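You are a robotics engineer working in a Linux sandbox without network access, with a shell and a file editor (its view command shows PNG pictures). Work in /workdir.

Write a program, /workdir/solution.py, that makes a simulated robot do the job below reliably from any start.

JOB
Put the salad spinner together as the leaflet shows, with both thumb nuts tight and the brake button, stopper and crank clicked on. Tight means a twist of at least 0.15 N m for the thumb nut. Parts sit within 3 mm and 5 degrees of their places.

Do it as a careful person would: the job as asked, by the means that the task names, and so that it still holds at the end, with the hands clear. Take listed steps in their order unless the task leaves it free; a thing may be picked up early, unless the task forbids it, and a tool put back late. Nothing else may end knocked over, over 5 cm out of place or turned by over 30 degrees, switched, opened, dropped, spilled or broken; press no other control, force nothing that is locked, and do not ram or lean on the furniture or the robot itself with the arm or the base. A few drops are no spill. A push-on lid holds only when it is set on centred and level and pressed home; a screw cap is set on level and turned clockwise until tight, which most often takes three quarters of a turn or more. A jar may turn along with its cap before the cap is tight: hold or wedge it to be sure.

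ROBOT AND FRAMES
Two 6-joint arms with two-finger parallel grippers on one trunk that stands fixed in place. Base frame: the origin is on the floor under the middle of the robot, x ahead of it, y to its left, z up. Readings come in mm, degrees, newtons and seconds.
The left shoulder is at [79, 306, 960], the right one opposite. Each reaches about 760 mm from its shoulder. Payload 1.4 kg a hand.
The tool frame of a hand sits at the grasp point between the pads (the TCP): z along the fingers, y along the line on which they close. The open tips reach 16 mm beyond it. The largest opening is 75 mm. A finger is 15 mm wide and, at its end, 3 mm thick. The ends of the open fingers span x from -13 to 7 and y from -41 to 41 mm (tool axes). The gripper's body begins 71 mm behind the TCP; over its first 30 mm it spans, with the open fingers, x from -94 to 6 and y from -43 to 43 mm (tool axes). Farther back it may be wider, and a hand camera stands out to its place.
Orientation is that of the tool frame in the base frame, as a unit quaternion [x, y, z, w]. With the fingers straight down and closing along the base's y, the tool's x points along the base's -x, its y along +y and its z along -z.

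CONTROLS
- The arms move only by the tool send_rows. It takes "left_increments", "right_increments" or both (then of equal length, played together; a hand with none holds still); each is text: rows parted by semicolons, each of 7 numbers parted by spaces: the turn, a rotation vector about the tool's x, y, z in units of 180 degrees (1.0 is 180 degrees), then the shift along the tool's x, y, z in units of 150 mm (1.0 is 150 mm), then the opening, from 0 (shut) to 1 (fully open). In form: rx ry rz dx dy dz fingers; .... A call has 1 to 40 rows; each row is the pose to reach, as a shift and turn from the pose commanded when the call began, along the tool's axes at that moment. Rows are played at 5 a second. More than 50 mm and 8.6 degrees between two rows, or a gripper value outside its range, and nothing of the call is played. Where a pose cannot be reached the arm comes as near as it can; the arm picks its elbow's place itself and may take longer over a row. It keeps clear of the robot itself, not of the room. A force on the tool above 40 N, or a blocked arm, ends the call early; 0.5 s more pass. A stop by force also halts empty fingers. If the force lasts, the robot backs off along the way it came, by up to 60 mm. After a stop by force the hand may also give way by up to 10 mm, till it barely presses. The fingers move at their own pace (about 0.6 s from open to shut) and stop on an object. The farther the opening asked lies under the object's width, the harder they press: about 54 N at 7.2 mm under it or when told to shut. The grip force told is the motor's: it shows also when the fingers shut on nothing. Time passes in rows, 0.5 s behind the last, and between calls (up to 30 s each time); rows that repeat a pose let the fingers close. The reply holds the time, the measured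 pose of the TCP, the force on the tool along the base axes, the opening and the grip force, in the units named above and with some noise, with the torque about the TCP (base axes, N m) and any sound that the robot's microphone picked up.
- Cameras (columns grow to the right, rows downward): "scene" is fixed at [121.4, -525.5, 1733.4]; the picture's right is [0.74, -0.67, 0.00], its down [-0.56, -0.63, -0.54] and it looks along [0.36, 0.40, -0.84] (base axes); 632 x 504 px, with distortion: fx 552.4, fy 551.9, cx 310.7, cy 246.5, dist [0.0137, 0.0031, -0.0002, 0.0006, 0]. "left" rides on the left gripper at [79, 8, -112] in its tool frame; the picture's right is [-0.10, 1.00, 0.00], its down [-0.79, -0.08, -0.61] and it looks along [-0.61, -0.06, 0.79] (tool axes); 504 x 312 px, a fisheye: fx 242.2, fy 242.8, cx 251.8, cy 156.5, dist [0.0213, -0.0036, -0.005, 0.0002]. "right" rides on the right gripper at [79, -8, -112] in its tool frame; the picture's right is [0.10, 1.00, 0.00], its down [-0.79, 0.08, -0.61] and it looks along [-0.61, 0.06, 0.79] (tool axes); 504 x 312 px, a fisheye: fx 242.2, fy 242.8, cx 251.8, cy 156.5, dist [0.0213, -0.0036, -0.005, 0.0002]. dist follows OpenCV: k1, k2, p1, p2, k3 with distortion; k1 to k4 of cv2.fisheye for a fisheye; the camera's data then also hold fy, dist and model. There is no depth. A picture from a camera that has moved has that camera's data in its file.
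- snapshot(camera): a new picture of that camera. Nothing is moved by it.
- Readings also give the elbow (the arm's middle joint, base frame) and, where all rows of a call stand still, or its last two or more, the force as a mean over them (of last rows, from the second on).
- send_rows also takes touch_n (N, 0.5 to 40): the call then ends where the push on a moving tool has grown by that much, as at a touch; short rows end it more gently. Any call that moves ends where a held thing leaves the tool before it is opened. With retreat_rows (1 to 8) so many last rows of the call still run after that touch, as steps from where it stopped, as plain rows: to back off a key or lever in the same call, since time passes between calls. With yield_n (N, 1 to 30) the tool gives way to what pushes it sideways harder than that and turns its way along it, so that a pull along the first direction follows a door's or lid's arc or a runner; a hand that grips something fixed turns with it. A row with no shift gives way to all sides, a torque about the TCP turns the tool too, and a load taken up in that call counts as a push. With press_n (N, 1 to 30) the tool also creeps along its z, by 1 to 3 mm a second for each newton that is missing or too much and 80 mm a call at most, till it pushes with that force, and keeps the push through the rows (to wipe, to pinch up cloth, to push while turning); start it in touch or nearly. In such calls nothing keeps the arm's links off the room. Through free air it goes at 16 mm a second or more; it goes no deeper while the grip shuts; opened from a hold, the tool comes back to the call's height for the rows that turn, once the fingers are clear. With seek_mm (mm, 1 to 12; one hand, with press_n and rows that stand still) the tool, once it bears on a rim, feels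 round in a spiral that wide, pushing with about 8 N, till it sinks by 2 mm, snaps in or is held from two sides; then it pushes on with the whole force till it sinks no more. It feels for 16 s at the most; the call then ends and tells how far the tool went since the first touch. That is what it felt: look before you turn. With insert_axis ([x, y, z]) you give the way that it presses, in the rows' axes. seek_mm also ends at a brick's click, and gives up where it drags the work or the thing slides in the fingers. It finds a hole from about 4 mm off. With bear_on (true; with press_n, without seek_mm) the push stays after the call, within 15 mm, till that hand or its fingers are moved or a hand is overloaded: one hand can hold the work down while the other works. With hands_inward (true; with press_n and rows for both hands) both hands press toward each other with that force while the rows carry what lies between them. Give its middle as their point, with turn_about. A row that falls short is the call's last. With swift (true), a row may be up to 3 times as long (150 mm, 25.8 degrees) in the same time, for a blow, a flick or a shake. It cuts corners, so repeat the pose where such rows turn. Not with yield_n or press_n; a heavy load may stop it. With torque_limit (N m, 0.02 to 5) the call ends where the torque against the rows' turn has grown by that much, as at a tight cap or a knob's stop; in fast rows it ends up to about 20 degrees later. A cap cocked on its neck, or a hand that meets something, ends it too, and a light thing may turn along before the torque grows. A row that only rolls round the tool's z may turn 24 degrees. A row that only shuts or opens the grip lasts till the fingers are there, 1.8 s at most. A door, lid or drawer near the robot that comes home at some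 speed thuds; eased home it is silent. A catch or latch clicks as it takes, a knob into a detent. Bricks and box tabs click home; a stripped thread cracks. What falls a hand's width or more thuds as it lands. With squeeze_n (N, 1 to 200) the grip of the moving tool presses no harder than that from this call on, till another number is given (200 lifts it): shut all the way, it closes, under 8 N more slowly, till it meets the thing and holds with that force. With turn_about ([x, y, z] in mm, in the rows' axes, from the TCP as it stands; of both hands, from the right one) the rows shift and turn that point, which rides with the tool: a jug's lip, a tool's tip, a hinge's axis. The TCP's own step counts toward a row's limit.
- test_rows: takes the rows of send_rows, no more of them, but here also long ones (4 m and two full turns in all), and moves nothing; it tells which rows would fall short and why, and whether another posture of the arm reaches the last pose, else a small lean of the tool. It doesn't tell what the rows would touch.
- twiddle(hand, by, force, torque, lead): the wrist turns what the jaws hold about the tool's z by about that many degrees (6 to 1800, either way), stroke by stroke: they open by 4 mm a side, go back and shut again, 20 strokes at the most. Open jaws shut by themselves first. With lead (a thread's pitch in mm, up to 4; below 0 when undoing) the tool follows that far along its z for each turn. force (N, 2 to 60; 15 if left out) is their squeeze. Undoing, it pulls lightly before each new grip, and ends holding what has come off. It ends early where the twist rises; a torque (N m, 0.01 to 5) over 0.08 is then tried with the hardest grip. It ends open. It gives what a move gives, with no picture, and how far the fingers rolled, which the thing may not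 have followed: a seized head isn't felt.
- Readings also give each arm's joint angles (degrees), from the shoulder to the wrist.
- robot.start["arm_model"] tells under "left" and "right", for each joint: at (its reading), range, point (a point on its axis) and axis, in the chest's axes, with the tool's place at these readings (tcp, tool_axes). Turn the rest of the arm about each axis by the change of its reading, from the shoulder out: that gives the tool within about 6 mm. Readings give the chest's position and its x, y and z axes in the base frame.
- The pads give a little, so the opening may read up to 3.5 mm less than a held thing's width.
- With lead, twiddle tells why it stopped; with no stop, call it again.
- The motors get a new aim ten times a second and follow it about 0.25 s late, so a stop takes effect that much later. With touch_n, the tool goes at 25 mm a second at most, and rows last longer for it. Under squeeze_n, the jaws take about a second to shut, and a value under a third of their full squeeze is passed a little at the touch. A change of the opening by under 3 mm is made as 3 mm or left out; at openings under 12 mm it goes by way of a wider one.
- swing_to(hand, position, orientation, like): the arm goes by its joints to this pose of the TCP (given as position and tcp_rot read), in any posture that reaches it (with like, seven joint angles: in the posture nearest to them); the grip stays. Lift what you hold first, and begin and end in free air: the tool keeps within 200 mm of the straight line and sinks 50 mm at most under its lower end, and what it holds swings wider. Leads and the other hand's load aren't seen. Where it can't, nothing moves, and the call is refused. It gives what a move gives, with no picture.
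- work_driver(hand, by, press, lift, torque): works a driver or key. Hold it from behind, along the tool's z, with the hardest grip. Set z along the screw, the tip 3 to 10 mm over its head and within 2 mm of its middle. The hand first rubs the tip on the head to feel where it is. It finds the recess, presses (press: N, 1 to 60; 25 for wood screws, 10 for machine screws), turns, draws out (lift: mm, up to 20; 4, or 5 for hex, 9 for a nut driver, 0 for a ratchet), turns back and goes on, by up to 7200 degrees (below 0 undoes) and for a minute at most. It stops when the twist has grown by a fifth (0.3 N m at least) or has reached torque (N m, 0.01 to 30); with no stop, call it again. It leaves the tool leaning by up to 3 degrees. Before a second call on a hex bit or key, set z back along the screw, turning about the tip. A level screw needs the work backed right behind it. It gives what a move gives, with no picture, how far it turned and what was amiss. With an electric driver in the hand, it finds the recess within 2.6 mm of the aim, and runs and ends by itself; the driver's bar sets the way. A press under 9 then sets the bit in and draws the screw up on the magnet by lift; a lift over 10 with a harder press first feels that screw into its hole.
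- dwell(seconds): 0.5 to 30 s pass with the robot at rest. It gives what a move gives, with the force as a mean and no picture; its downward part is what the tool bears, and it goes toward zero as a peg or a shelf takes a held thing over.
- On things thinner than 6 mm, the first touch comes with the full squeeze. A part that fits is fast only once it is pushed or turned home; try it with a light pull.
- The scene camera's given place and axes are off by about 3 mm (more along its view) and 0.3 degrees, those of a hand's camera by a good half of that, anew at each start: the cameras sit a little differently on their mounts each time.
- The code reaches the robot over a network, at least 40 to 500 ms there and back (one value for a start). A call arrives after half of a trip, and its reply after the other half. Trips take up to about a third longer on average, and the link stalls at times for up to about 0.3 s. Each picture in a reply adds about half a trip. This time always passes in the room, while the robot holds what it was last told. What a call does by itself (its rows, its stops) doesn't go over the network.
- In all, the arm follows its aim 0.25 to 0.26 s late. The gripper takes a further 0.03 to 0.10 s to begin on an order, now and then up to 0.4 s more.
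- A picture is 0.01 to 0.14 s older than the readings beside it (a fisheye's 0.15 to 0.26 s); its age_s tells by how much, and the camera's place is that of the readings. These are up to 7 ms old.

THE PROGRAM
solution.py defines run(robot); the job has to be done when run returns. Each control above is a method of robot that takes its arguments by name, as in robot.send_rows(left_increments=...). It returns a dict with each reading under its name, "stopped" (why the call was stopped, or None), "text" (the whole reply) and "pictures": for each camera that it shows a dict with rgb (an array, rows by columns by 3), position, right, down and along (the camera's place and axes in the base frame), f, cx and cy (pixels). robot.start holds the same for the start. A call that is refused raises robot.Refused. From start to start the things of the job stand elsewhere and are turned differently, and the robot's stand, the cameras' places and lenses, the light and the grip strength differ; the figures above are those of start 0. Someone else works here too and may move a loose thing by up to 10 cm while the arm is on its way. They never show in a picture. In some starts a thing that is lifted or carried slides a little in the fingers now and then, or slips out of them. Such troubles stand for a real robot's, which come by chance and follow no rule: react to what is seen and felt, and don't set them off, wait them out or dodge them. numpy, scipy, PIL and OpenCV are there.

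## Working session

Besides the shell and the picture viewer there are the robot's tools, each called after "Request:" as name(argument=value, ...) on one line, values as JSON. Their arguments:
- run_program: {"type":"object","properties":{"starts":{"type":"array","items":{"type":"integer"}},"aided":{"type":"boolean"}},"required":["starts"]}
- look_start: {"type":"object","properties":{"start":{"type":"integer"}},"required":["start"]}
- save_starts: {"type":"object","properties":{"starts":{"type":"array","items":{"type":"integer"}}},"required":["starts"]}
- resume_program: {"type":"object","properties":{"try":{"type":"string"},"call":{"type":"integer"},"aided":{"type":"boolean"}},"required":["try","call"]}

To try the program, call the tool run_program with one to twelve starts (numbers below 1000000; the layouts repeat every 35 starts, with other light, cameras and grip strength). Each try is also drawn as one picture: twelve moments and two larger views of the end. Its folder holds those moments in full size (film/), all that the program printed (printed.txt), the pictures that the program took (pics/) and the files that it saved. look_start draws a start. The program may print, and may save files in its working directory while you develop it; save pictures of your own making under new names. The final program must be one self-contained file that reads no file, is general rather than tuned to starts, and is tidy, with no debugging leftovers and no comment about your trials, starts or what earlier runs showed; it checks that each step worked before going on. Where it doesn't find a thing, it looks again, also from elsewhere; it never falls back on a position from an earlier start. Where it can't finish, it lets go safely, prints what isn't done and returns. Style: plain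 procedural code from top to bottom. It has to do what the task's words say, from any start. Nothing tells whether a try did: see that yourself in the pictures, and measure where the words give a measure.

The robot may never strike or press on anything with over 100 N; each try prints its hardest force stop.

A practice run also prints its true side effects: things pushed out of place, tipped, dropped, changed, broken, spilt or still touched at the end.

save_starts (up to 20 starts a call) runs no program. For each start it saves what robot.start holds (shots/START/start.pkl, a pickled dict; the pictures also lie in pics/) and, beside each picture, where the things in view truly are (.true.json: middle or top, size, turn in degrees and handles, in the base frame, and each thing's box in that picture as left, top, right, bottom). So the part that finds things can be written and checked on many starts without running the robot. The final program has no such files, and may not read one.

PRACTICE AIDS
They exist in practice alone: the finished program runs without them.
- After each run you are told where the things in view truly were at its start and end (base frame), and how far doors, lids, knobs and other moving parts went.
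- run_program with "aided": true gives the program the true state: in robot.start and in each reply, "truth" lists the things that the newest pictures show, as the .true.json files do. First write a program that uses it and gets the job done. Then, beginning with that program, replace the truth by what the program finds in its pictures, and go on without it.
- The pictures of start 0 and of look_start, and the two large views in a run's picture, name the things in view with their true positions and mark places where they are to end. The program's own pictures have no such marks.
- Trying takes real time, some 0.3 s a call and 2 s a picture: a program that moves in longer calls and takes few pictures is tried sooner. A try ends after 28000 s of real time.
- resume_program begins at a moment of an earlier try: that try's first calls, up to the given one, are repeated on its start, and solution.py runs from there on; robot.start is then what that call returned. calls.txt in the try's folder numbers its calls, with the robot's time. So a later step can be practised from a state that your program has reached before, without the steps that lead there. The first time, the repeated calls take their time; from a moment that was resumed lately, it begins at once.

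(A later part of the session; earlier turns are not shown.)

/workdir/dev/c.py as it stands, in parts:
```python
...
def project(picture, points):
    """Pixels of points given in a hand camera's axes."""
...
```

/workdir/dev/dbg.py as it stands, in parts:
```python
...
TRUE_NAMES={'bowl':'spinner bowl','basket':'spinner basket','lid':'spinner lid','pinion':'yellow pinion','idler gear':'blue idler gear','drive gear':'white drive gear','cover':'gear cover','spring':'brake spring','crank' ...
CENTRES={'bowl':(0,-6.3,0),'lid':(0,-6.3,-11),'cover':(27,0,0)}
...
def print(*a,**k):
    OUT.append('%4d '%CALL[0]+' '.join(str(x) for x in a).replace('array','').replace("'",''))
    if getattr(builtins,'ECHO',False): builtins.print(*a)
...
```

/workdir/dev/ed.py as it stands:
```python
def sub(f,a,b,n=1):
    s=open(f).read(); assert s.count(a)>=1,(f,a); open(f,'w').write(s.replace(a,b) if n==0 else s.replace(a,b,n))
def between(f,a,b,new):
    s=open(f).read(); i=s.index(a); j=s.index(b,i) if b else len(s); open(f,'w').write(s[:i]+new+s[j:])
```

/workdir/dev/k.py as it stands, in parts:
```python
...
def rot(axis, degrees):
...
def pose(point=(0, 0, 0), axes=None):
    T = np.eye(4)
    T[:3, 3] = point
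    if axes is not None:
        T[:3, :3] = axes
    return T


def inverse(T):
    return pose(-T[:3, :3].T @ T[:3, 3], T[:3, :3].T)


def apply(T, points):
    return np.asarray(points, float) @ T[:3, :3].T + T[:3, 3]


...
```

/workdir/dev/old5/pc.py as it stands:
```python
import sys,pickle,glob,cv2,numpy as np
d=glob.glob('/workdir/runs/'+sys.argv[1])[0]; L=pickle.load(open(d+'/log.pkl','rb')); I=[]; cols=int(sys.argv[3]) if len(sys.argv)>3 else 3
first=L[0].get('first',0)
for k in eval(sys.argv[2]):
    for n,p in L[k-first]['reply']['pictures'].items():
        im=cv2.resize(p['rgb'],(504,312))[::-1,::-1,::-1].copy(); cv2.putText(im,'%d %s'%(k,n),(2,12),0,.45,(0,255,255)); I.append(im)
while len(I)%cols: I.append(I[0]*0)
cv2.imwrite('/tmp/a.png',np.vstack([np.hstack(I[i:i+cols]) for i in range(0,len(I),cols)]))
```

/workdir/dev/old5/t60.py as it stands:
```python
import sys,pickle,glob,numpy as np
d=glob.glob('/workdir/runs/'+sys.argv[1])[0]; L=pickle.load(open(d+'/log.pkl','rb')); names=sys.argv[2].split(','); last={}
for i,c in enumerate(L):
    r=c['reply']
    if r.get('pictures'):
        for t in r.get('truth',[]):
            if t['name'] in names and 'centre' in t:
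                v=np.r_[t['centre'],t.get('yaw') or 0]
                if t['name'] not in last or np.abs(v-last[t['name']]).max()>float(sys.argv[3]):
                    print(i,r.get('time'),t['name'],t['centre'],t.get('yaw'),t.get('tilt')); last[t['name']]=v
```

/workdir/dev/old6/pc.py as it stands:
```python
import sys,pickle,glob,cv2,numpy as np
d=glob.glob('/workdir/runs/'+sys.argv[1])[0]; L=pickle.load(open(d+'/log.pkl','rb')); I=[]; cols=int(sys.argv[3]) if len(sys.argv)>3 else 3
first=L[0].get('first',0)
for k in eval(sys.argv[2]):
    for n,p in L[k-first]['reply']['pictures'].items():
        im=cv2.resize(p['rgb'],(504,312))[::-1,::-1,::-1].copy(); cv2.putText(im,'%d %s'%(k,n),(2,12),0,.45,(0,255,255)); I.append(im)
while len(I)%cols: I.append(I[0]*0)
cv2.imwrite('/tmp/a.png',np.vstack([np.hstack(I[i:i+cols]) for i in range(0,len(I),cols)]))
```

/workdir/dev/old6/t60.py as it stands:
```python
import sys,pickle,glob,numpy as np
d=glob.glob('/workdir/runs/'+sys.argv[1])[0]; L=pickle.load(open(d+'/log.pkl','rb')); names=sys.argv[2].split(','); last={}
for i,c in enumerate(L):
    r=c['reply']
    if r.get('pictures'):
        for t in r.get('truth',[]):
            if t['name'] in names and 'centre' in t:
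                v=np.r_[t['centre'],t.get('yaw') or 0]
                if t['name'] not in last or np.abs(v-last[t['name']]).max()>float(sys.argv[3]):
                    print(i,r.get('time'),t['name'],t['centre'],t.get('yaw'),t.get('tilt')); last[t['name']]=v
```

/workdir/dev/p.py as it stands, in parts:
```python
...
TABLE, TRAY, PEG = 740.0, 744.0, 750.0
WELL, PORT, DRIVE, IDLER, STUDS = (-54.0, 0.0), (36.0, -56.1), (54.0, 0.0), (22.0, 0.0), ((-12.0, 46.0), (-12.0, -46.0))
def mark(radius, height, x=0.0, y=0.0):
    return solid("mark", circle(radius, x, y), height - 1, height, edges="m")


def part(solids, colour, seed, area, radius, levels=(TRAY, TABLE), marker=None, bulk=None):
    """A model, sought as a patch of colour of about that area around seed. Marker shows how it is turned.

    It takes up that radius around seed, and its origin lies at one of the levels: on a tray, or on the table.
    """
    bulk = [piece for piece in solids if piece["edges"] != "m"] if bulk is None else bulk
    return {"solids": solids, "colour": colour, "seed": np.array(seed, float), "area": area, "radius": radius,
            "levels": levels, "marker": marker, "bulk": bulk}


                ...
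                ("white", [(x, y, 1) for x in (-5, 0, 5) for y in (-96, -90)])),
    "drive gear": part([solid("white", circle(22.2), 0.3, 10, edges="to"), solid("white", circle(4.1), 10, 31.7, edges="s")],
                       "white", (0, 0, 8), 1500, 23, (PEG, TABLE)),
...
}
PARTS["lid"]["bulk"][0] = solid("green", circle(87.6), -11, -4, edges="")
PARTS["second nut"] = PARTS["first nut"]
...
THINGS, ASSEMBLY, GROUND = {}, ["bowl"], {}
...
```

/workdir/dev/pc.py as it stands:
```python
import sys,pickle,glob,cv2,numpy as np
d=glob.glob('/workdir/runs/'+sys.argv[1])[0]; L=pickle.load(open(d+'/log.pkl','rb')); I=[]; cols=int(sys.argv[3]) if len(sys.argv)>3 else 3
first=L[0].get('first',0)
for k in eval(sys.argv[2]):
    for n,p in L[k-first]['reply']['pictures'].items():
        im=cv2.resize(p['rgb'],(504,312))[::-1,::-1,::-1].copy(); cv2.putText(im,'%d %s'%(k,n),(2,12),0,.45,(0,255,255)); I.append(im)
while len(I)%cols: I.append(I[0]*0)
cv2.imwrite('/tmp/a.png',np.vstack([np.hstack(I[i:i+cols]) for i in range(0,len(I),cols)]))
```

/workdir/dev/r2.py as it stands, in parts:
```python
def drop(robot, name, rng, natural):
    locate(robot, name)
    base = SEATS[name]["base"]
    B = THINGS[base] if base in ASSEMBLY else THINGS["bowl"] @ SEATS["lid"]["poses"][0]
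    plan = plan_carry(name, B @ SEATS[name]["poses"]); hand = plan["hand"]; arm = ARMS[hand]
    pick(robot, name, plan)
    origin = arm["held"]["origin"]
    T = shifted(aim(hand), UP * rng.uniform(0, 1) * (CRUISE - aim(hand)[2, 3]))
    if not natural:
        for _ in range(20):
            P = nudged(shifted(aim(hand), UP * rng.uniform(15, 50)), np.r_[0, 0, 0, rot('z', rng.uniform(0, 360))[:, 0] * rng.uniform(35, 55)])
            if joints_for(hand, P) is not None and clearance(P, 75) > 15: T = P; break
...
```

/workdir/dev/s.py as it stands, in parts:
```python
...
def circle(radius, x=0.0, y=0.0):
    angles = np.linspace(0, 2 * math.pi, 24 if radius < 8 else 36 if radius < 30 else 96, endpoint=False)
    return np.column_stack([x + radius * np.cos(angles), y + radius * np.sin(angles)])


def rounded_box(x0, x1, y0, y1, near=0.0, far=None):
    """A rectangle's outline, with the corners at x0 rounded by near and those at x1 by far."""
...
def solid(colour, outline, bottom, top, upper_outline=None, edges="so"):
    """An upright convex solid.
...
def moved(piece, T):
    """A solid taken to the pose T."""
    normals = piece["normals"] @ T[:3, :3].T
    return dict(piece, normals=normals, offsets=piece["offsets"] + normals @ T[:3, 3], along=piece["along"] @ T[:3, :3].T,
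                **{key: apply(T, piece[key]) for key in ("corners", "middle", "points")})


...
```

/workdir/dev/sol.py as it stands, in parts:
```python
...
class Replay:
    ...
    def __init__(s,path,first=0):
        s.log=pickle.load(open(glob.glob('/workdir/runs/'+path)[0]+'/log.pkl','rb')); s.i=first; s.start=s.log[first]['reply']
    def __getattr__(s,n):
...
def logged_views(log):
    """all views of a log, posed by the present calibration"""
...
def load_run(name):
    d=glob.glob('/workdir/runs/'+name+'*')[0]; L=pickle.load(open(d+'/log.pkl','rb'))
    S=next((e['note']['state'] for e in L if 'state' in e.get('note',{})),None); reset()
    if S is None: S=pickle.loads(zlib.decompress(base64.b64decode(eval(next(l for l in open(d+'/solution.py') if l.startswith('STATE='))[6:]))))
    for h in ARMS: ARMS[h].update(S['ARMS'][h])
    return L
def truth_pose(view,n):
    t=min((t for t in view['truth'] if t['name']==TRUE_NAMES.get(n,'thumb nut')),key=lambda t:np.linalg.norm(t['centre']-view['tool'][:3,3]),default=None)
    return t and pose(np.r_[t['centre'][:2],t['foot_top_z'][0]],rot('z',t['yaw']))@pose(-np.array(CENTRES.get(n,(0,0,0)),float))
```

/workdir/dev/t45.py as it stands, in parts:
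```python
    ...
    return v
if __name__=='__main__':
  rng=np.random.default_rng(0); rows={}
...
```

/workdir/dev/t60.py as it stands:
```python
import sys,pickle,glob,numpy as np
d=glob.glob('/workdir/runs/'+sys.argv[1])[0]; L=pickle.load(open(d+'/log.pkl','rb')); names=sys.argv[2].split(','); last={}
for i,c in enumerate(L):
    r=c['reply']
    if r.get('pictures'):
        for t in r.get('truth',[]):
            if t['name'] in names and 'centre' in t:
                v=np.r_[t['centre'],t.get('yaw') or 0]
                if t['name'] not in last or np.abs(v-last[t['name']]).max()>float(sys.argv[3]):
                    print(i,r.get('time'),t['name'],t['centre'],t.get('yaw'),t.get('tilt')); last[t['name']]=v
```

```bash
cd /workdir; grep -B14 -A3 "trouble crank" runs/042_start207/out.txt | cut -c1-170; echo; grep -B14 -A3 "trouble cover" runs/042_start217/out.txt | cut -c1-170; echo;  grep -B9 -A12 "trouble lid" runs/042_start210/out.txt | cut -c1-170; cd dev; python3 t60.py 042_start210 "spinner lid,gear cover" 2.5; python3 - <<'E'
import pickle
for r in ('042_start205','042_start210','042_start218'):
    L=pickle.load(open('../runs/%s/log.pkl'%r,'rb'))
    k=next(i for i,c in enumerate(L) if 'left the tool' in str(c['reply'].get('stopped')))
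    h='left' if 'left_increments' in L[k]['args'] else 'right'
    print(r)
    for i in range(k-3,k+1):
        rep=L[i]['reply']; print('   ',i,L[i]['name'],rep.get('time'),rep.get(h+'_position'),rep.get(h+'_finger_gap'),rep.get(h+'_grip_force'),rep.get('heard'))
E
```

```text
 189 DROP cover natural from 112 (moved 8, [538.0, 154.0, 753.0], tilt, 0, yaw, -90.0, [744.0, 762.0], [106.0, 112.0, 18.0])
 197   look drive gear left (q0.66, ([-1.9, -1.6,  0. , -0. , -0. ,  0. ]), E[-0.4 -1.0 0.0 y0 t0])
 197 plan drive gear left cost 4.8 grip [ 0.  0. 16.] q [-22.  25.  38. -92.   9.  14.] [-37.  54. -35. -49.   2.   2.] tilt 32
 199   pick look drive gear q0.82 [ 2.5 -0.7  0.  -0.   0.   0. ] E[2.1 -1.7 0.0 y0 t0]
 201   pick look drive gear q0.76 [-0.3 -0.1 -0.  -0.   0.   0. ] E[0.6 -1.6 1.3 y0 t0]
 203     arrive [-1.5 -0.5 -1.9]
 203     off [0.59 0.87] [-5.2  0.4  0.9  0.1]
 204   lowered 1 [-1.1 -0.2 -1.3 -0.   0.1 -0. ] [-2.3, 1.0, 1.7]
 207   held drive gear q0.63 [ 1.7  0.4 -0.   1.4  0.2  0. ] gap 8.5 E[-0.6 -2.0 1.4 y0 t1]
 210   !! None thud
 212 DROP drive gear natural from 138 (moved 58, [364.0, 184.0, 754.0], tilt, 136, yaw, -102.0, [724.0, 784.0], [43.0, 43.0, 32.0])
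 221   look crank right (q0.59, ([-3.5,  3.7, -0. , -0. , -0. , -0. ]), E[-3.8 1.6 0.5 y-1 t0])
 221 plan crank right cost 4.1 grip [0. 0. 3.] q [-18.  60. -23. -64.   8.  14.] [ 29.  43. -18. -53.  -6.  -9.] tilt 32
 223   pick look crank q0.67 [ 3.4 -4.2 -0.  -0.   0.   2. ] E[-0.3 -2.6 0.5 y1 t0]
 225 trouble crank the crank isnt where it was
 230   look first nut right (q0.92, ([-0.7,  0.2,  0. , -0. ,  0. ,  0. ]), E[-1.3 -1.4 -0.0 y0 t0])
 230 plan first nut right cost 2.3 grip [ 0.  0. 18.] q [-24.  42.   6. -68.  -1.  -1.] [ 36.  43. -20. -42.  -1.  -1.] tilt 24
 232   pick look first nut q0.88 [ 0.4 -0.2 -0.  -0.  -0.   0. ] E[-0.9 -1.6 -0.0 y0 t0]

 161     rub 0.0 [-0.8 -0.4  1.4 -0.1  0.   0.1]
 162     press 2 1.4 [-1.8 -0.4  1.7 -0.2  0.6  0.1] F [0.7, -0.4, 0.8] 
 163     press 4 0.0 [-2.  -1.4  1.3 -0.3  0.5  0.2] F [0.8, 0.4, 1.8] 
 163   insert lid try 0 0 0 height 1.3
 168   check lid right q0.83 [-2.1 -0.5  1.1  0.4 -0.1  0.4] R[0.0 0.0 1.2 y0 t0]
 170   look lid right (q0.85, ([-2.1, -0.5,  1.1,  0.4, -0.1,  0.4]), E[2.0 1.0 0.4 y0 t0])
 173   look cover left (q0.95, ([ 0.1, -0.2,  0.3, -0.1, -0.1, -0. ]), E[0.8 0.8 0.3 y0 t0])
 173 plan cover left cost 11.5 grip [-12.  -44.    1.5] q [-11.  36.  19. -80.   4.  12.] [-38.  54. -35. -38.  15.  40.] tilt 24
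 175   pick look cover q0.96 [-0.6  0.   0.   0.1 -0.4  0.4] E[0.2 0.8 0.3 y1 t0]
 177   pick look cover q0.92 [-0.5 -0.3 -0.2  0.2 -0.3 -0.1] E[-0.3 0.5 0.2 y1 t0]
 179     arrive [ 5.6 -2.1  5.7]
 180     arrive [-0.4  0.2  0.2]
 180     off [ 0.36 -0.17] [-7.   0.1  0.8 -0.1]
 182   lowered 2 [-0.2  0.1 -0.   0.1  0.1  0.1] [0.5, -0.2, 1.0]
 183 trouble cover the grip on the cover is wrong
 188   look drive gear left (q0.61, ([-0.8,  0. , -0. , -0. ,  0. , -0. ]), E[0.1 0.4 -0.0 y0 t0])
 188 plan drive gear left cost 6.9 grip [ 0.  0. 16.] q [ -10.   16.   56. -111.  -12.  -10.] [-40.  54. -33. -61.   9.  16.] tilt 40
 190   pick look drive gear q0.74 [ 0.2  1.1  0.   0.  -0.   0. ] E[0.3 1.5 0.0 y0 t0]

 118 plan lid right cost 6.6 grip [-54.   0.   3.] q [ -8.  64. -34. -51.  25.  42.] [ 25.  42. -14. -40. -28. -69.] tilt 32
 120   pick look lid q0.90 [ 0.2 -0.2  0.3  0.1 -0.  -0. ] E[-0.4 -1.1 -0.6 y0 t0]
 122   pick look lid q0.83 [-0.2 -0.1  0.1 -0.   0.   0.1] E[-0.7 -1.2 -0.5 y0 t0]
 124     arrive [-1.9 -0.6 -1.7]
 124     off [1.29 0.68] [-5.4  0.2  0.3  0.3]
 125     off [0.78 0.11] [-6.2 -0.   0.5  0.1]
 127   lowered 2 [-1.3  0.3 -1.6  0.1  0.4 -0.1] [-1.5, -0.2, 0.3]
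 130   held lid q0.68 [-0.7 -0.9 -0.9  0.1  0.1  0.8] gap 20.9 E[-0.4 -3.3 -0.7 y-0 t3]
 131   !! stopped in row 9 (right hand): the held thing left the tool; the commanded pose is now the measured one None
 131 trouble lid the right arm was stopped: stopped in row 9 (right hand): the held thing left the tool; the commanded pose is now the measured one
 138   look cover left (q0.90, ([ 1. , -0.7, -0.4,  0.1, -0.3,  0. ]), E[2.1 -1.8 -0.4 y-1 t0])
 138 plan cover left cost 19.2 grip [-12.  -44.    1.5] q [-25.  56. -11. -79.  14.  14.] [-36.  60. -44. -39. -32. -51.] tilt 40
 140   pick look cover q0.85 [-40.   66.7   0.7   0.   -0.1   1.1] E[0.1 -1.1 0.2 y0 t0]
 140 trouble cover the cover isnt where it was
 145   look drive gear left (q0.70, ([ 0. , -1.8, -0. ,  0. ,  0. ,  0. ]), E[0.1 -1.9 -0.0 y0 t0])
 145 plan drive gear left cost 4.1 grip [ 0.  0. 16.] q [-27.  43.   5. -77.  -1.  -3.] [-50.  50. -29. -50.  -4.  -8.] tilt 32
 147   pick look drive gear q0.78 [ 0.8  2.2 -0.  -0.   0.  -0. ] E[1.0 0.3 -0.0 y0 t0]
 149   pick look drive gear q0.75 [ 0.4 -1.1  0.   0.   0.   0. ] E[1.5 -0.9 -0.2 y0 t0]
 151     arrive [1.9 0.5 3.1]
 151     off [-0.91 -1.03] [-10.5   0.5   1.5  -0.2]
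 152     off [-0.46 -0.54] [-10.5   0.7   1.4  -0.3]
 154   lowered 2 [-0.1  0.7  0.  -0.1 -0.2  0.2] [-1.1, 0.0, 0.4]
0 0.0 spinner lid [608.0, -388.0, 758.0] -97.0 0
0 0.0 gear cover [619.0, 52.0, 753.0] -92.0 0
130 None spinner lid [598.0, -385.0, 782.0] -96.0 3
138 None spinner lid [641.0, -322.0, 767.0] -96.0 0
140 None gear cover [581.0, 118.0, 753.0] -92.0 0
042_start205
    180 send_rows 396.5 [448.2, 235.1, 767.0] 41.5 0.0 None
    181 send_rows 398.2 [445.5, 235.7, 762.1] 41.5 0.1 None
    182 send_rows 400.6 [445.6, 235.5, 762.1] 18.4 54.5 None
    183 send_rows 402.1 [444.3, 236.5, 774.9] 0.0 26.5 None
042_start210
    128 send_rows 301.5 [614.3, -337.5, 773.7] 20.9 54.1 None
    129 send_rows 304.5 [606.6, -336.6, 798.5] 20.9 53.6 None
    130 snapshot None None None None None
    131 send_rows 307.5 [611.5, -337.3, 896.4] 0.0 40.0 None
042_start218
    85 send_rows 170.0 [509.6, 114.0, 768.3] 41.9 0.3 None
    86 send_rows 171.7 [508.3, 114.7, 764.0] 41.9 0.0 None
    87 send_rows 173.7 [508.4, 114.8, 764.0] 18.7 53.9 None
    88 send_rows 175.9 [504.7, 116.6, 800.3] 0.0 42.0 None
```

```bash
cd /workdir; for r in runs/03[89]_start* runs/04[012]_start*; do grep -A16 "plan cover.*grip .-12" $r/out.txt | grep "plan cover\|lowered\|trouble\|held cover" | head -3 | cut -c1-130 | sed "s|^|${r: -12} |"; done; grep -h "plan cover" runs/04[01]*/out.txt | cut -c1-130; cd dev; python3 ov.py 042_start207 "[221,223,225]" crank 3 55 1; cp /tmp/a.png /tmp/b.png; python3 pc.py 042_start210 "[122,130,138]" 3; python3 -c "
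import cv2,numpy as np
a=cv2.imread('/tmp/a.png');b=cv2.imread('/tmp/b.png');b=cv2.copyMakeBorder(b,0,0,0,a.shape[1]-b.shape[1],0);cv2.imwrite('/tmp/a.png',np.vstack([b,a]))"
```

```text
/038_start35  355 plan cover left cost 12.3 grip [-12.  -44.    1.5] q [-24.  61. -25. -63.  11.  16.] [-40.  45. -16. -56. -11. -20.] tilt 32
/038_start35  363   lowered 2 [-0.4 -0.2  1.1  0.3  0.1 -0.1] [-0.3, 0.3, 0.0]
/038_start35  366   held cover q0.86 [-0.   0.4 -2.2  1.  -1.1  0.5] gap 18.5 E[1.5 1.8 1.5 y1 t2]
/038_start43  258 plan cover left cost 8.5 grip [-12.  -44.    1.5] q [-20.  62. -31. -40.  -1.  21.] [-46.  49. -28. -30.  -2.  18.] tilt 8
/038_start43  270   lowered 4 [ 1.7 -0.2 -0.8 -0.1 -0.1 -0. ] [-0.6, 0.5, 1.1]
/038_start43  273   held cover q0.87 [ 0.1  0.1 -0.5  1.  -0.3  0.5] gap 18.6 E[-1.8 0.4 2.5 y0 t2]
/038_start54  514 plan cover right cost 14.3 grip [-12.  -44.    1.5] q [ 43.  67. -38. -46. -13. -35.] [ 25.  27.  12. -58.  -9. -25.] tilt 24
/038_start54  530   lowered 4 [-2.5 -1.   0.9 -0.3  0.5  0.1] [0.1, 0.4, 1.3]
/038_start54  533   held cover q0.91 [ 0.5 -0.7 -1.   0.4  0.   1. ] gap 18.6 E[5.1 -1.6 2.9 y-1 t3]
/038_start57  309 plan cover left cost 10.4 grip [-12.  -44.    1.5] q [ -9.  52. -11. -66.   4.   5.] [-39.  47. -22. -47.  -9. -24.] tilt 24
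/038_start57  317   lowered 2 [-1.5  0.4 -1.7  0.6  0.1 -0.1] [-0.6, 0.0, 1.5]
/038_start57  320   held cover q0.84 [-0.4  0.3 -0.4  0.6 -1.3 -0.2] gap 18.7 E[0.2 3.5 2.3 y1 t2]
/039_start89  268 plan cover left cost 9.5 grip [-12.  -44.    1.5] q [-31.  51.  -9. -57.  10.  35.] [-51.  50. -30. -39.  -2.  -9.] tilt 16
/039_start89  279   lowered 4 [-0.8 -0.4  0.8  0.   0.2 -0.1] [-0.6, 0.2, 1.5]
/039_start89  282   held cover q0.88 [ 0.1 -0.8 -1.1  0.4  0.5  0.8] gap 18.4 E[-2.9 1.1 2.2 y1 t3]
/040_start49  264 plan cover left cost 8.3 grip [-12.  -44.    1.5] q [-17.  58. -24. -46.   3.  20.] [-40.  46. -23. -36.  -1.  -4.] tilt 8
/040_start49  274   lowered 4 [ 3.1 -1.8  3.4 -0.3 -0.6  0.1] [-3.4, 0.9, 5.7]
/040_start49  277   held cover q0.94 [ 1.6 -0.1  0.5  0.8  0.6  1.2] gap 18.8 E[-1.5 -2.8 1.4 y-0 t4]
/040_start54  258 plan cover right cost 15.4 grip [-12.  -44.    1.5] q [ 42.  69. -43. -43. -13. -36.] [ 25.  26.  12. -58.  -8. -23.] tilt 24
/040_start54  269   lowered 4 [-1.4 -0.2 -1.5 -0.3 -0.   0.1] [-0.8, -0.9, 1.0]
/040_start54  272   held cover q0.85 [-0.3 -0.5 -0.5  0.5 -0.1 -0.1] gap 18.6 E[0.9 -0.2 3.0 y-1 t3]
/040_start69  261 plan cover left cost 9.1 grip [-12.  -44.    1.5] q [ -7.  52. -10. -55.   2.   4.] [-39.  49. -28. -34.  -5. -20.] tilt 16
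/040_start69  269   lowered 2 [-1.1  0.8  1.   0.6  0.3  0.1] [-0.3, 0.4, 0.9]
/040_start69  272   held cover q0.92 [-0.  -1.  -1.  -0.2  0.3 -0.2] gap 18.6 E[0.5 1.1 -0.4 y-0 t2]
042_start205  174 plan cover left cost 9.2 grip [-12.  -44.    1.5] q [ -9.  38.  15. -67.   3.  12.] [-39.  50. -29. -34.   4.  16.] tilt 16
042_start205  181   lowered 1 [-0.  -0.1  0.6 -0.1 -0.1 -0. ] [-1.8, -0.1, 0.6]
042_start205  183 trouble cover the left arm was stopped: stopped in row 4 (left hand): the held thing left the tool; the commanded pose is now
042_start210  138 plan cover left cost 19.2 grip [-12.  -44.    1.5] q [-25.  56. -11. -79.  14.  14.] [-36.  60. -44. -39. -32. -51.] tilt 40
042_start210  140 trouble cover the cover isnt where it was
042_start210  154   lowered 2 [-0.1  0.7  0.  -0.1 -0.2  0.2] [-1.1, 0.0, 0.4]
042_start217  173 plan cover left cost 11.5 grip [-12.  -44.    1.5] q [-11.  36.  19. -80.   4.  12.] [-38.  54. -35. -38.  15.  40.] tilt 24
042_start217  182   lowered 2 [-0.2  0.1 -0.   0.1  0.1  0.1] [0.5, -0.2, 1.0]
042_start217  183 trouble cover the grip on the cover is wrong
042_start218   77 plan cover left cost 21.4 grip [-12.  -44.    1.5] q [-24.  41.  19. -99.  11.  20.] [-50.  63. -48. -46.  25.  43.] tilt 40
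042_start218   86   lowered 2 [-1.   0.4 -1.5  0.2  0.5 -0. ] [-0.1, 0.5, 0.3]
042_start218   88 trouble cover the left arm was stopped: stopped in row 9 (left hand): the held thing left the tool; the commanded pose is now
 287 plan cover left cost 3.1 grip [20.  0.  5.] q [ -8.  55. -17. -39.   1. 100.] [-40.  40. -12. -29.   1. -77.] tilt 0
 287 plan cover left cost 8.9 grip [20.  0.  5.] q [ -5.  71. -48. -22. -11. -85.] [-34.  49. -29. -26.  20.  66.] tilt 16
 264 plan cover left cost 8.3 grip [-12.  -44.    1.5] q [-17.  58. -24. -46.   3.  20.] [-40.  46. -23. -36.  -1.  -4.] tilt 8
 258 plan cover right cost 15.4 grip [-12.  -44.    1.5] q [ 42.  69. -43. -43. -13. -36.] [ 25.  26.  12. -58.  -8. -23.] tilt 24
 273 plan cover left cost 2.5 grip [20.  0.  5.] q [ -5.  66. -40. -30. -12. -85.] [-25.  45. -22. -34.  -5.  -8.] tilt 8
 248 plan cover left cost 3.4 grip [20.  0.  5.] q [ -3.  64. -34. -29.  -0.  93.] [-27.  40. -11. -28.  -0.  91.] tilt 0
 270 plan cover left cost 6.2 grip [20.  0.  5.] q [-35.  62. -30. -32.  -1. -60.] [-47.  52. -33. -20.  -1. 101.] tilt 0
 261 plan cover left cost 9.1 grip [-12.  -44.    1.5] q [ -7.  52. -10. -55.   2.   4.] [-39.  49. -28. -34.  -5. -20.] tilt 16
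 258 plan cover left cost 1.3 grip [50.  0.  5.] q [-13.  44.   1. -52.  -8. -73.] [-42.  48. -26. -33.   2.  14.] tilt 8
 262 plan cover left cost 5.0 grip [20.  0.  5.] q [ -8.  68. -43. -24. -18. -80.] [-29.  44. -20. -34.   9.  47.] tilt 16
 241 plan cover left cost 13.4 grip [50.  0.  5.] q [-13.  73. -51. -20.   2. 107.] [-44.  52. -33. -18.   2. -49.] tilt 0
 266 plan cover left cost 11.2 grip [50.  0.  5.] q [-13.  71. -48. -22.   2. 106.] [-44.  53. -33. -18.   2. -48.] tilt 0
 295 plan cover left cost 9.6 grip [50.  0.  5.] q [-13.  70. -46. -23.   2. 106.] [-44.  53. -33. -18.   2. -49.] tilt 0
 243 plan cover left cost 2.6 grip [35.  0.  5.] q [-12.  59. -26. -38. -15. -79.] [-41.  48. -27. -37.  -7. -29.] tilt 16
 256 plan cover left cost 1.3 grip [20.  0.  5.] q [-20.  54. -16. -40.  -7. -70.] [-44.  45. -22. -31.   3.  15.] tilt 8
 254 plan cover left cost 1.3 grip [20.  0.  5.] q [-20.  51.  -9. -46.  -1. -70.] [-40.  47. -24. -27.  -1.  23.] tilt 0
 266 plan cover left cost 2.1 grip [20.  0.  5.] q [ -9.  56. -19. -38.  -9. -83.] [-39.  50. -30. -27.  -2. -11.] tilt 8
 258 plan cover left cost 2.3 grip [50.  0.  5.] q [-22.  61. -29. -33.   1. -65.] [-31.  45. -20. -26.   1.  78.] tilt 0
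 285 plan cover left cost 2.0 grip [20.  0.  5.] q [-19.  59. -28. -32.   1. -50.] [-46.  41. -15. -28.   1. -87.] tilt 0
 302 plan cover left cost 2.0 grip [20.  0.  5.] q [-19.  59. -28. -32.   1. -50.] [-46.  41. -15. -28.   1. -87.] tilt 0
 274 plan cover left cost 2.3 grip [20.  0.  5.] q [-20.  60. -29. -35.  -8. -74.] [-39.  50. -31. -26.   5.  40.] tilt 8
 248 plan cover left cost 2.3 grip [20.  0.  5.] q [-17.  39.  11. -55.  -7. -76.] [-45.  51. -33. -28.   5.  26.] tilt 8
 262 plan cover left cost 3.7 grip [20.  0.  5.] q [-25.  53. -13. -40.  -8. -63.] [-44.  47. -24. -20.   7.  86.] tilt 8
 263 plan cover left cost 7.4 grip [20.  0.  5.] q [-21.  56. -21. -32.   8. 112.] [-49.  47. -25. -28.   5.  37.] tilt 8
 252 plan cover left cost 2.5 grip [50.  0.  5.] q [-14.  54. -16. -40.   2. 101.] [-46.  43. -17. -27.   2.  27.] tilt 0
 231 plan cover left cost 1.7 grip [20.  0.  5.] q [-15.  45.   1. -53.  -7. -74.] [-40.  49. -29. -31.   5.  31.] tilt 8
 266 plan cover left cost 3.1 grip [20.  0.  5.] q [ -7.  64. -37. -30. -17. -82.] [-34.  45. -21. -37.   7.  32.] tilt 16
 260 plan cover left cost 1.7 grip [20.  0.  5.] q [-29.  41.   9. -57. -12. -57.] [-54.  40. -13. -43.   2.   5.] tilt 16
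```

View /tmp/a.png

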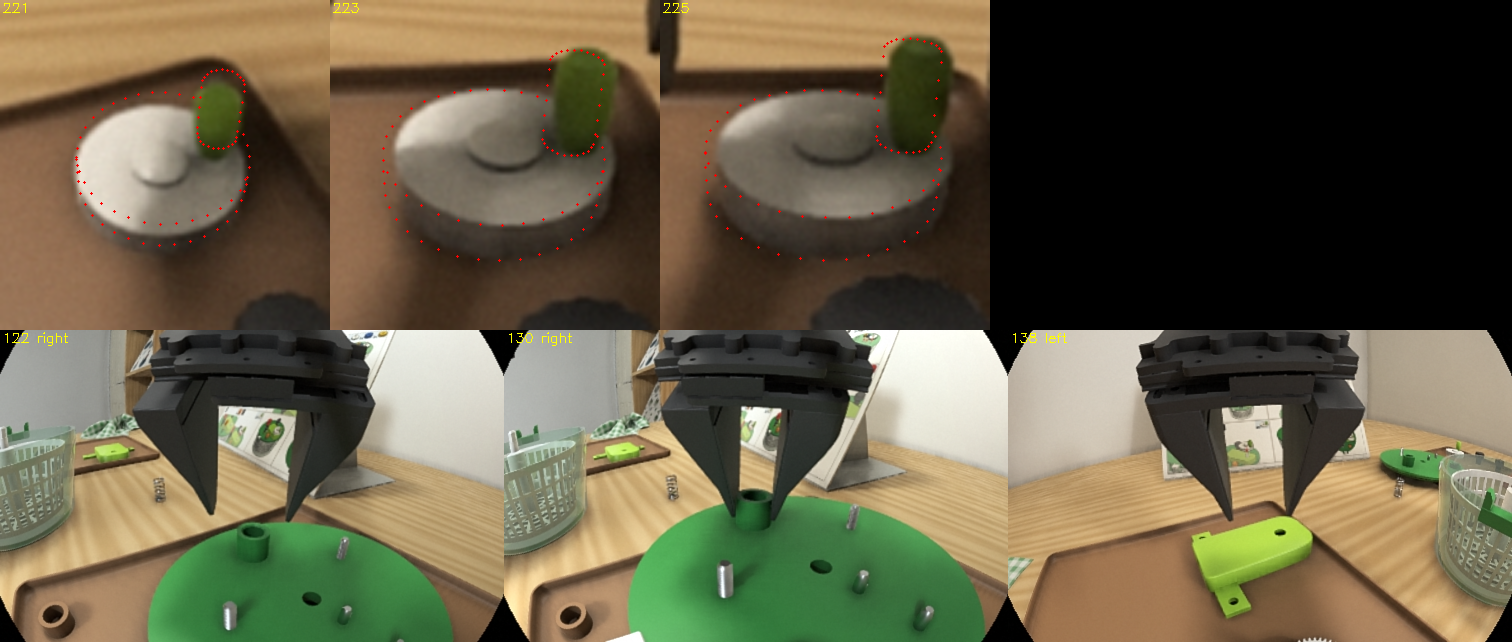

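```bash
cd /workdir/dev; cat > drops.py <<'E'
from sol import *
def drop_cases(names=None, runs='042_start*'):
    for d in sorted(glob.glob('/workdir/runs/'+runs)):
        L=load_run(os.path.basename(d)); S=next(e['note']['state'] for e in L if 'state' in e.get('note',{}))
        GROUND.clear(); GROUND.update(S['GROUND'])
        V={v['call']:v for v in logged_views(L)}
        cases={}
        for i,e in enumerate(L):
            n=e.get('note',{})
            if 'drop' in n and i in V: cases.setdefault(n['drop'],[]).append(i)
        for name,calls in cases.items():
            if len(calls)<4 or (names and name not in names): continue
            pre=L[calls[1]]['pre']; THINGS.clear(); THINGS.update(pre['THINGS']); ASSEMBLY[:]=pre['ASSEMBLY']
            at=apply(THINGS[name],CENTRES.get(name,(0,0,0)))
            C=[t for t in V[calls[-1]]['truth'] if t['name']==TRUE_NAMES.get(name,'thumb nut')]
            if not C: continue
            t=min(C,key=lambda t:math.dist(t['centre'][:2],at[:2]))
            del THINGS[name]
            yield d[-3:],name,t,[V[c] for c in calls],L[calls[0]]['note']['origin']
if __name__=='__main__':
    I=[]
    for run,name,t,views,origin in drop_cases(sys.argv[1].split(',')):
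        if t['tilt']<10: continue
        for v in views[1:int(sys.argv[2])+1]:
            c=project(v['picture'],apply(inverse(v['camera']),t['centre'])); half=32
            x0=int(np.clip(c[0]-half,0,504-2*half)); y0=int(np.clip(c[1]-half,0,312-2*half))
            im=cv2.resize(v['picture']['rgb'][y0:y0+2*half,x0:x0+2*half,::-1],None,fx=2.2,fy=2.2,interpolation=cv2.INTER_CUBIC)[::-1,::-1].copy()
            cv2.putText(im,'%s t%d'%(run,t['tilt']),(2,12),0,.4,(0,255,255)); I.append(im)
    cols=10
    while len(I)%cols: I.append(I[0]*0)
    cv2.imwrite('/tmp/a.png',np.vstack([np.hstack(I[i:i+cols]) for i in range(0,len(I),cols)]))
E
python3 drops.py "button,stopper,spring,drive gear,pinion,second nut" 1
```

```text
(no output)
```

View /tmp/a.png

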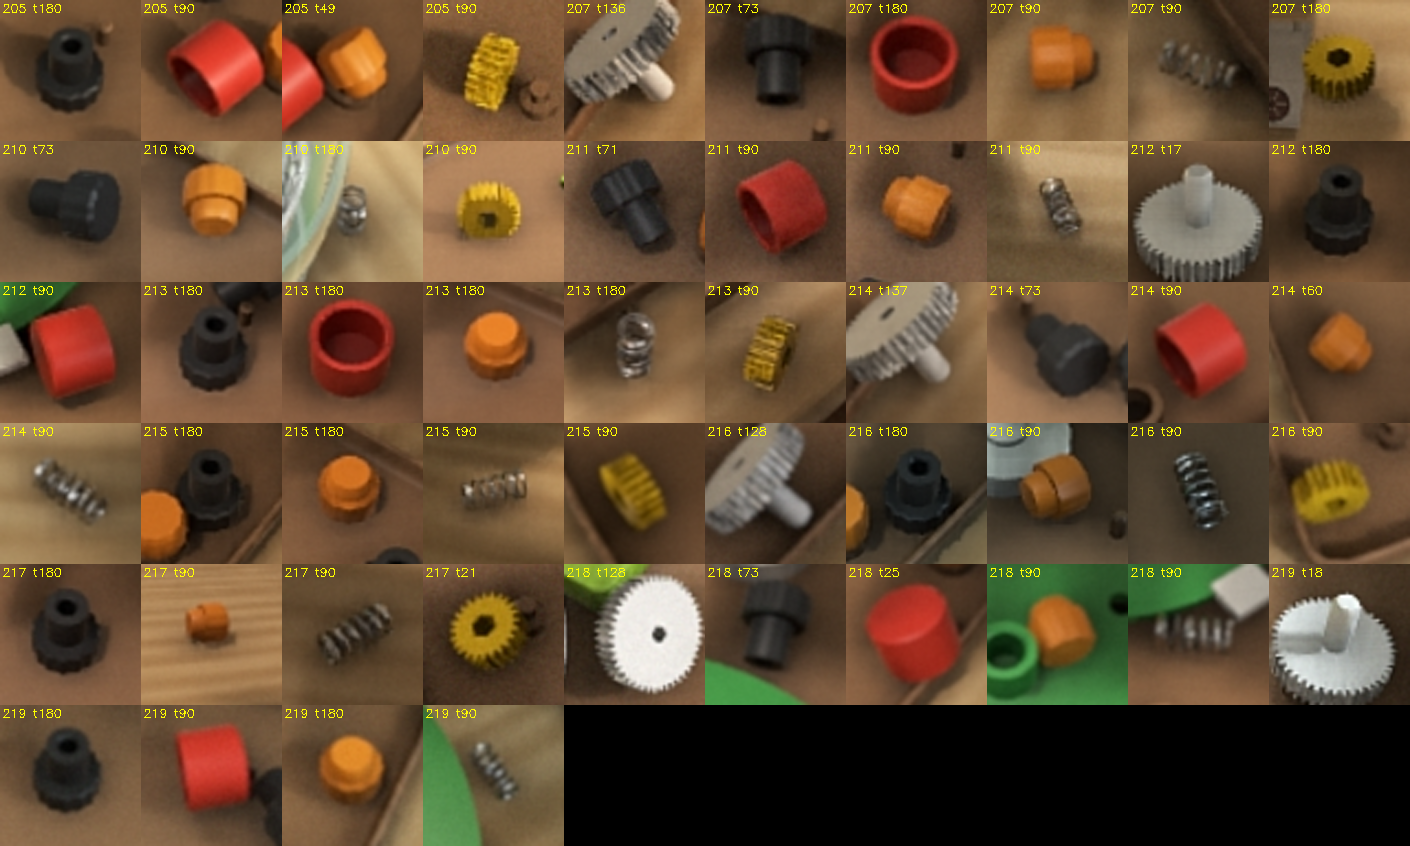

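```bash
cd /workdir/dev; cat ed.py; python3 - <<'E'
from ed import *
sub('p.py','''def part(solids, colour, seed, area, radius, levels=(TRAY, TABLE), marker=None, bulk=None):
    """A model, sought as a patch of colour of about that area around seed. Marker shows how it is turned.

    It takes up that radius around seed, and its origin lies at one of the levels: on a tray, or on the table.
    """
    bulk = [piece for piece in solids if piece["edges"] != "m"] if bulk is None else bulk
    return {"solids": solids, "colour": colour, "seed": np.array(seed, float), "area": area, "radius": radius,
            "levels": levels, "marker": marker, "bulk": bulk}
''','''def underside(outline, height):
    """A mark that shows from below."""
    return moved(solid("mark", outline, -height - 1, -height, edges="m"), pose(axes=rot("x", 180)))


def part(solids, colour, seed, area, radius, levels=(TRAY, TABLE), marker=None, bulk=None, falls=()):
    """A model, sought as a patch of colour of about that area around seed. Marker shows how it is turned.

    It takes up that radius around seed, and its origin lies at one of the levels: on a tray, or on the table.
    After a fall it may also rest at one of the tilts in falls.
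    """
    bulk = [piece for piece in solids if piece["edges"] != "m"] if bulk is None else bulk
    return {"solids": solids, "colour": colour, "seed": np.array(seed, float), "area": area, "radius": radius,
            "levels": levels, "marker": marker, "bulk": bulk, "falls": falls}
''')
between('p.py','''    "drive gear": part(''','''PARTS["lid"]["bulk"][0]''','''    "drive gear": part([solid("white", circle(22.2), 0.3, 10, edges="to"), solid("white", circle(4.1), 10, 31.7, edges="s"),
                        underside(circle(21), 0), underside(circle(2.3), 0)],
                       "white", (0, 0, 8), 1500, 23, (PEG, TABLE), falls=(0, 134)),
    "idler gear": part([solid("blue", circle(10.05), 0.1, 9.9), mark(2.88, 9.9), underside(circle(2.88), 0.1)],
                       "blue", (0, 0, 5), 340, 12, (PEG, TABLE), falls=(0, 90)),
    "pinion": part([solid("yellow", circle(12.0), 0.3, 10), mark(4.1, 10), underside(circle(4.1), 0.3)],
                   "yellow", (0, 0, 5), 470, 13, (PEG, TABLE), falls=(0, 90)),
    "cover": part([solid("lime", rounded_box(-25.8, 79.8, -27.8, 27.8, 5.8, 17.4), 1, 17.5, edges="s"),
                   solid("lime", rounded_box(-21.9, -2.1, -56, 56), 1, 4.8, edges="s"), mark(4.87, 17.5, *DRIVE),
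                   underside(rounded_box(-23.6, 77.6, -25.6, 25.6, 3.6, 15.2), 0)]
                  + [mark(3.3, 4.8, *stud) for stud in STUDS] + [underside(circle(3.3, *stud), 0) for stud in STUDS],
                  "lime", (22, 0, 11), 6300, 45, falls=(180,),
                  marker=("lime", [(72, 0, 17), (66, 20, 17), (66, -20, 17), (-6, 50, 5), (-18, 50, 5), (-6, -50, 5), (-18, -50, 5)])),
    "first nut": part([solid("black", circle(12.15), 17.8, 27.7, edges="s"), solid("black", circle(7.15), 1.3, 17.8, edges="s"),
                       underside(circle(2.8), 0)], "black", (0, 0, 19), 600, 20, falls=(73, 90, 180)),
    "spring": part([solid("wire", circle(6.5), 0, 26, edges="s")], "wire", (0, 0, 13), 300, 7, falls=(90,)),
    "button": part([solid("red", circle(14.05), 0.8, 21.2), underside(circle(11.3), 0.3)], "red", (0, 0, 11), 850, 15, falls=(90, 180)),
    "stopper": part([solid("orange", circle(10.7), 8, 19.9, edges="s"), solid("orange", circle(7.7), 0.3, 8, edges="s"),
                     underside(circle(7.2), 0)], "orange", (0, 0, 14), 440, 12, falls=(90, 180)),
    "crank": part([solid("white", circle(26.2), 1.2, 12), solid("lime", circle(6.2, 18, 0), 13.4, 34.9, edges="s")],
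                  "white", (0, 0, 8), 1800, 27, marker=("lime", [(18, 0, 18), (18, 0, 25), (18, 0, 32)]), falls=(149,)),
}
''')
E
grep -n 'PARTS\["lid"\]\["bulk"\]' p.py; cat t64.py
```

```text
def sub(f,a,b,n=1):
    s=open(f).read(); assert s.count(a)>=1,(f,a); open(f,'w').write(s.replace(a,b) if n==0 else s.replace(a,b,n))
def between(f,a,b,new):
    s=open(f).read(); i=s.index(a); j=s.index(b,i) if b else len(s); open(f,'w').write(s[:i]+new+s[j:])
70:PARTS["lid"]["bulk"][0] = solid("green", circle(87.6), -11, -4, edges="")
from bench import *
import sol,inspect; sol.print=lambda *a,**k:None
# check and held views: quality and error for variants
src=open('f.py').read(); fe=src[src.index('def find_edges'):src.index('def find_wire')]
deep=fe.replace('np.arange(-reach - 3.0,','np.arange(-reach - 3.0,').replace("np.maximum(match[:, 1:-11], match[:, 3:-9])","np.maximum(np.maximum(match[:, 1:-11], match[:, :-12]), match[:, 3:-9])")
C0=dict(COLOURS)
VAR={'base':(fe,{}),'deep':(deep,{})}
rows={}
for run in sys.argv[1].split(','):
  for v in states(run):
    held=ARMS[v['side']]['held']
    if 'shows_in_place' in v['stack'] and len(ASSEMBLY)>2: name=ASSEMBLY[-1]; kind='chk'; note_base(v,'lid',inverse(THINGS['lid'])@THINGS[name])
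    elif held and 'hover' in v['stack']: name=held['name']; kind='held'
    elif 'pick' in v['stack'] and not held and 'nut' in sys.argv[2]:
        name=min(THINGS,key=lambda n:apart(THINGS[n],v['tool'])); kind='pick'
    else: continue
    if not any(x in name for x in sys.argv[2].split(',')): continue
    for k,(code,col) in VAR.items():
        exec(code,sol.__dict__); COLOURS.update(C0); COLOURS.update(col)
        if kind=='held':
            h0=copy.deepcopy(held); got=[]; f0=sol.fit; sol.fit=lambda *a:got.append(f0(*a)) or got[-1]; sol.see_held(v); sol.fit=f0; held.update(h0)
            q,x=got[0][2],got[0][0][:2]
        else:
            s=sol.sighting(v,name,THINGS[name],leeway(v,name,3),(6,4,3,2,2)); q=s['quality']; x=difference(s['pose'],THINGS[name])[:2]
        rows.setdefault((kind,name.replace('first ','').replace('second ',''),k),[]).append((q,np.linalg.norm(x)))
for k in sorted(rows):
    r=np.array(rows[k]); print(k,len(r),'q min/10/50',np.percentile(r[:,0],[0,10,50]).round(2),'shift 50/90/100',np.percentile(r[:,1],[50,90,100]).round(1))
```

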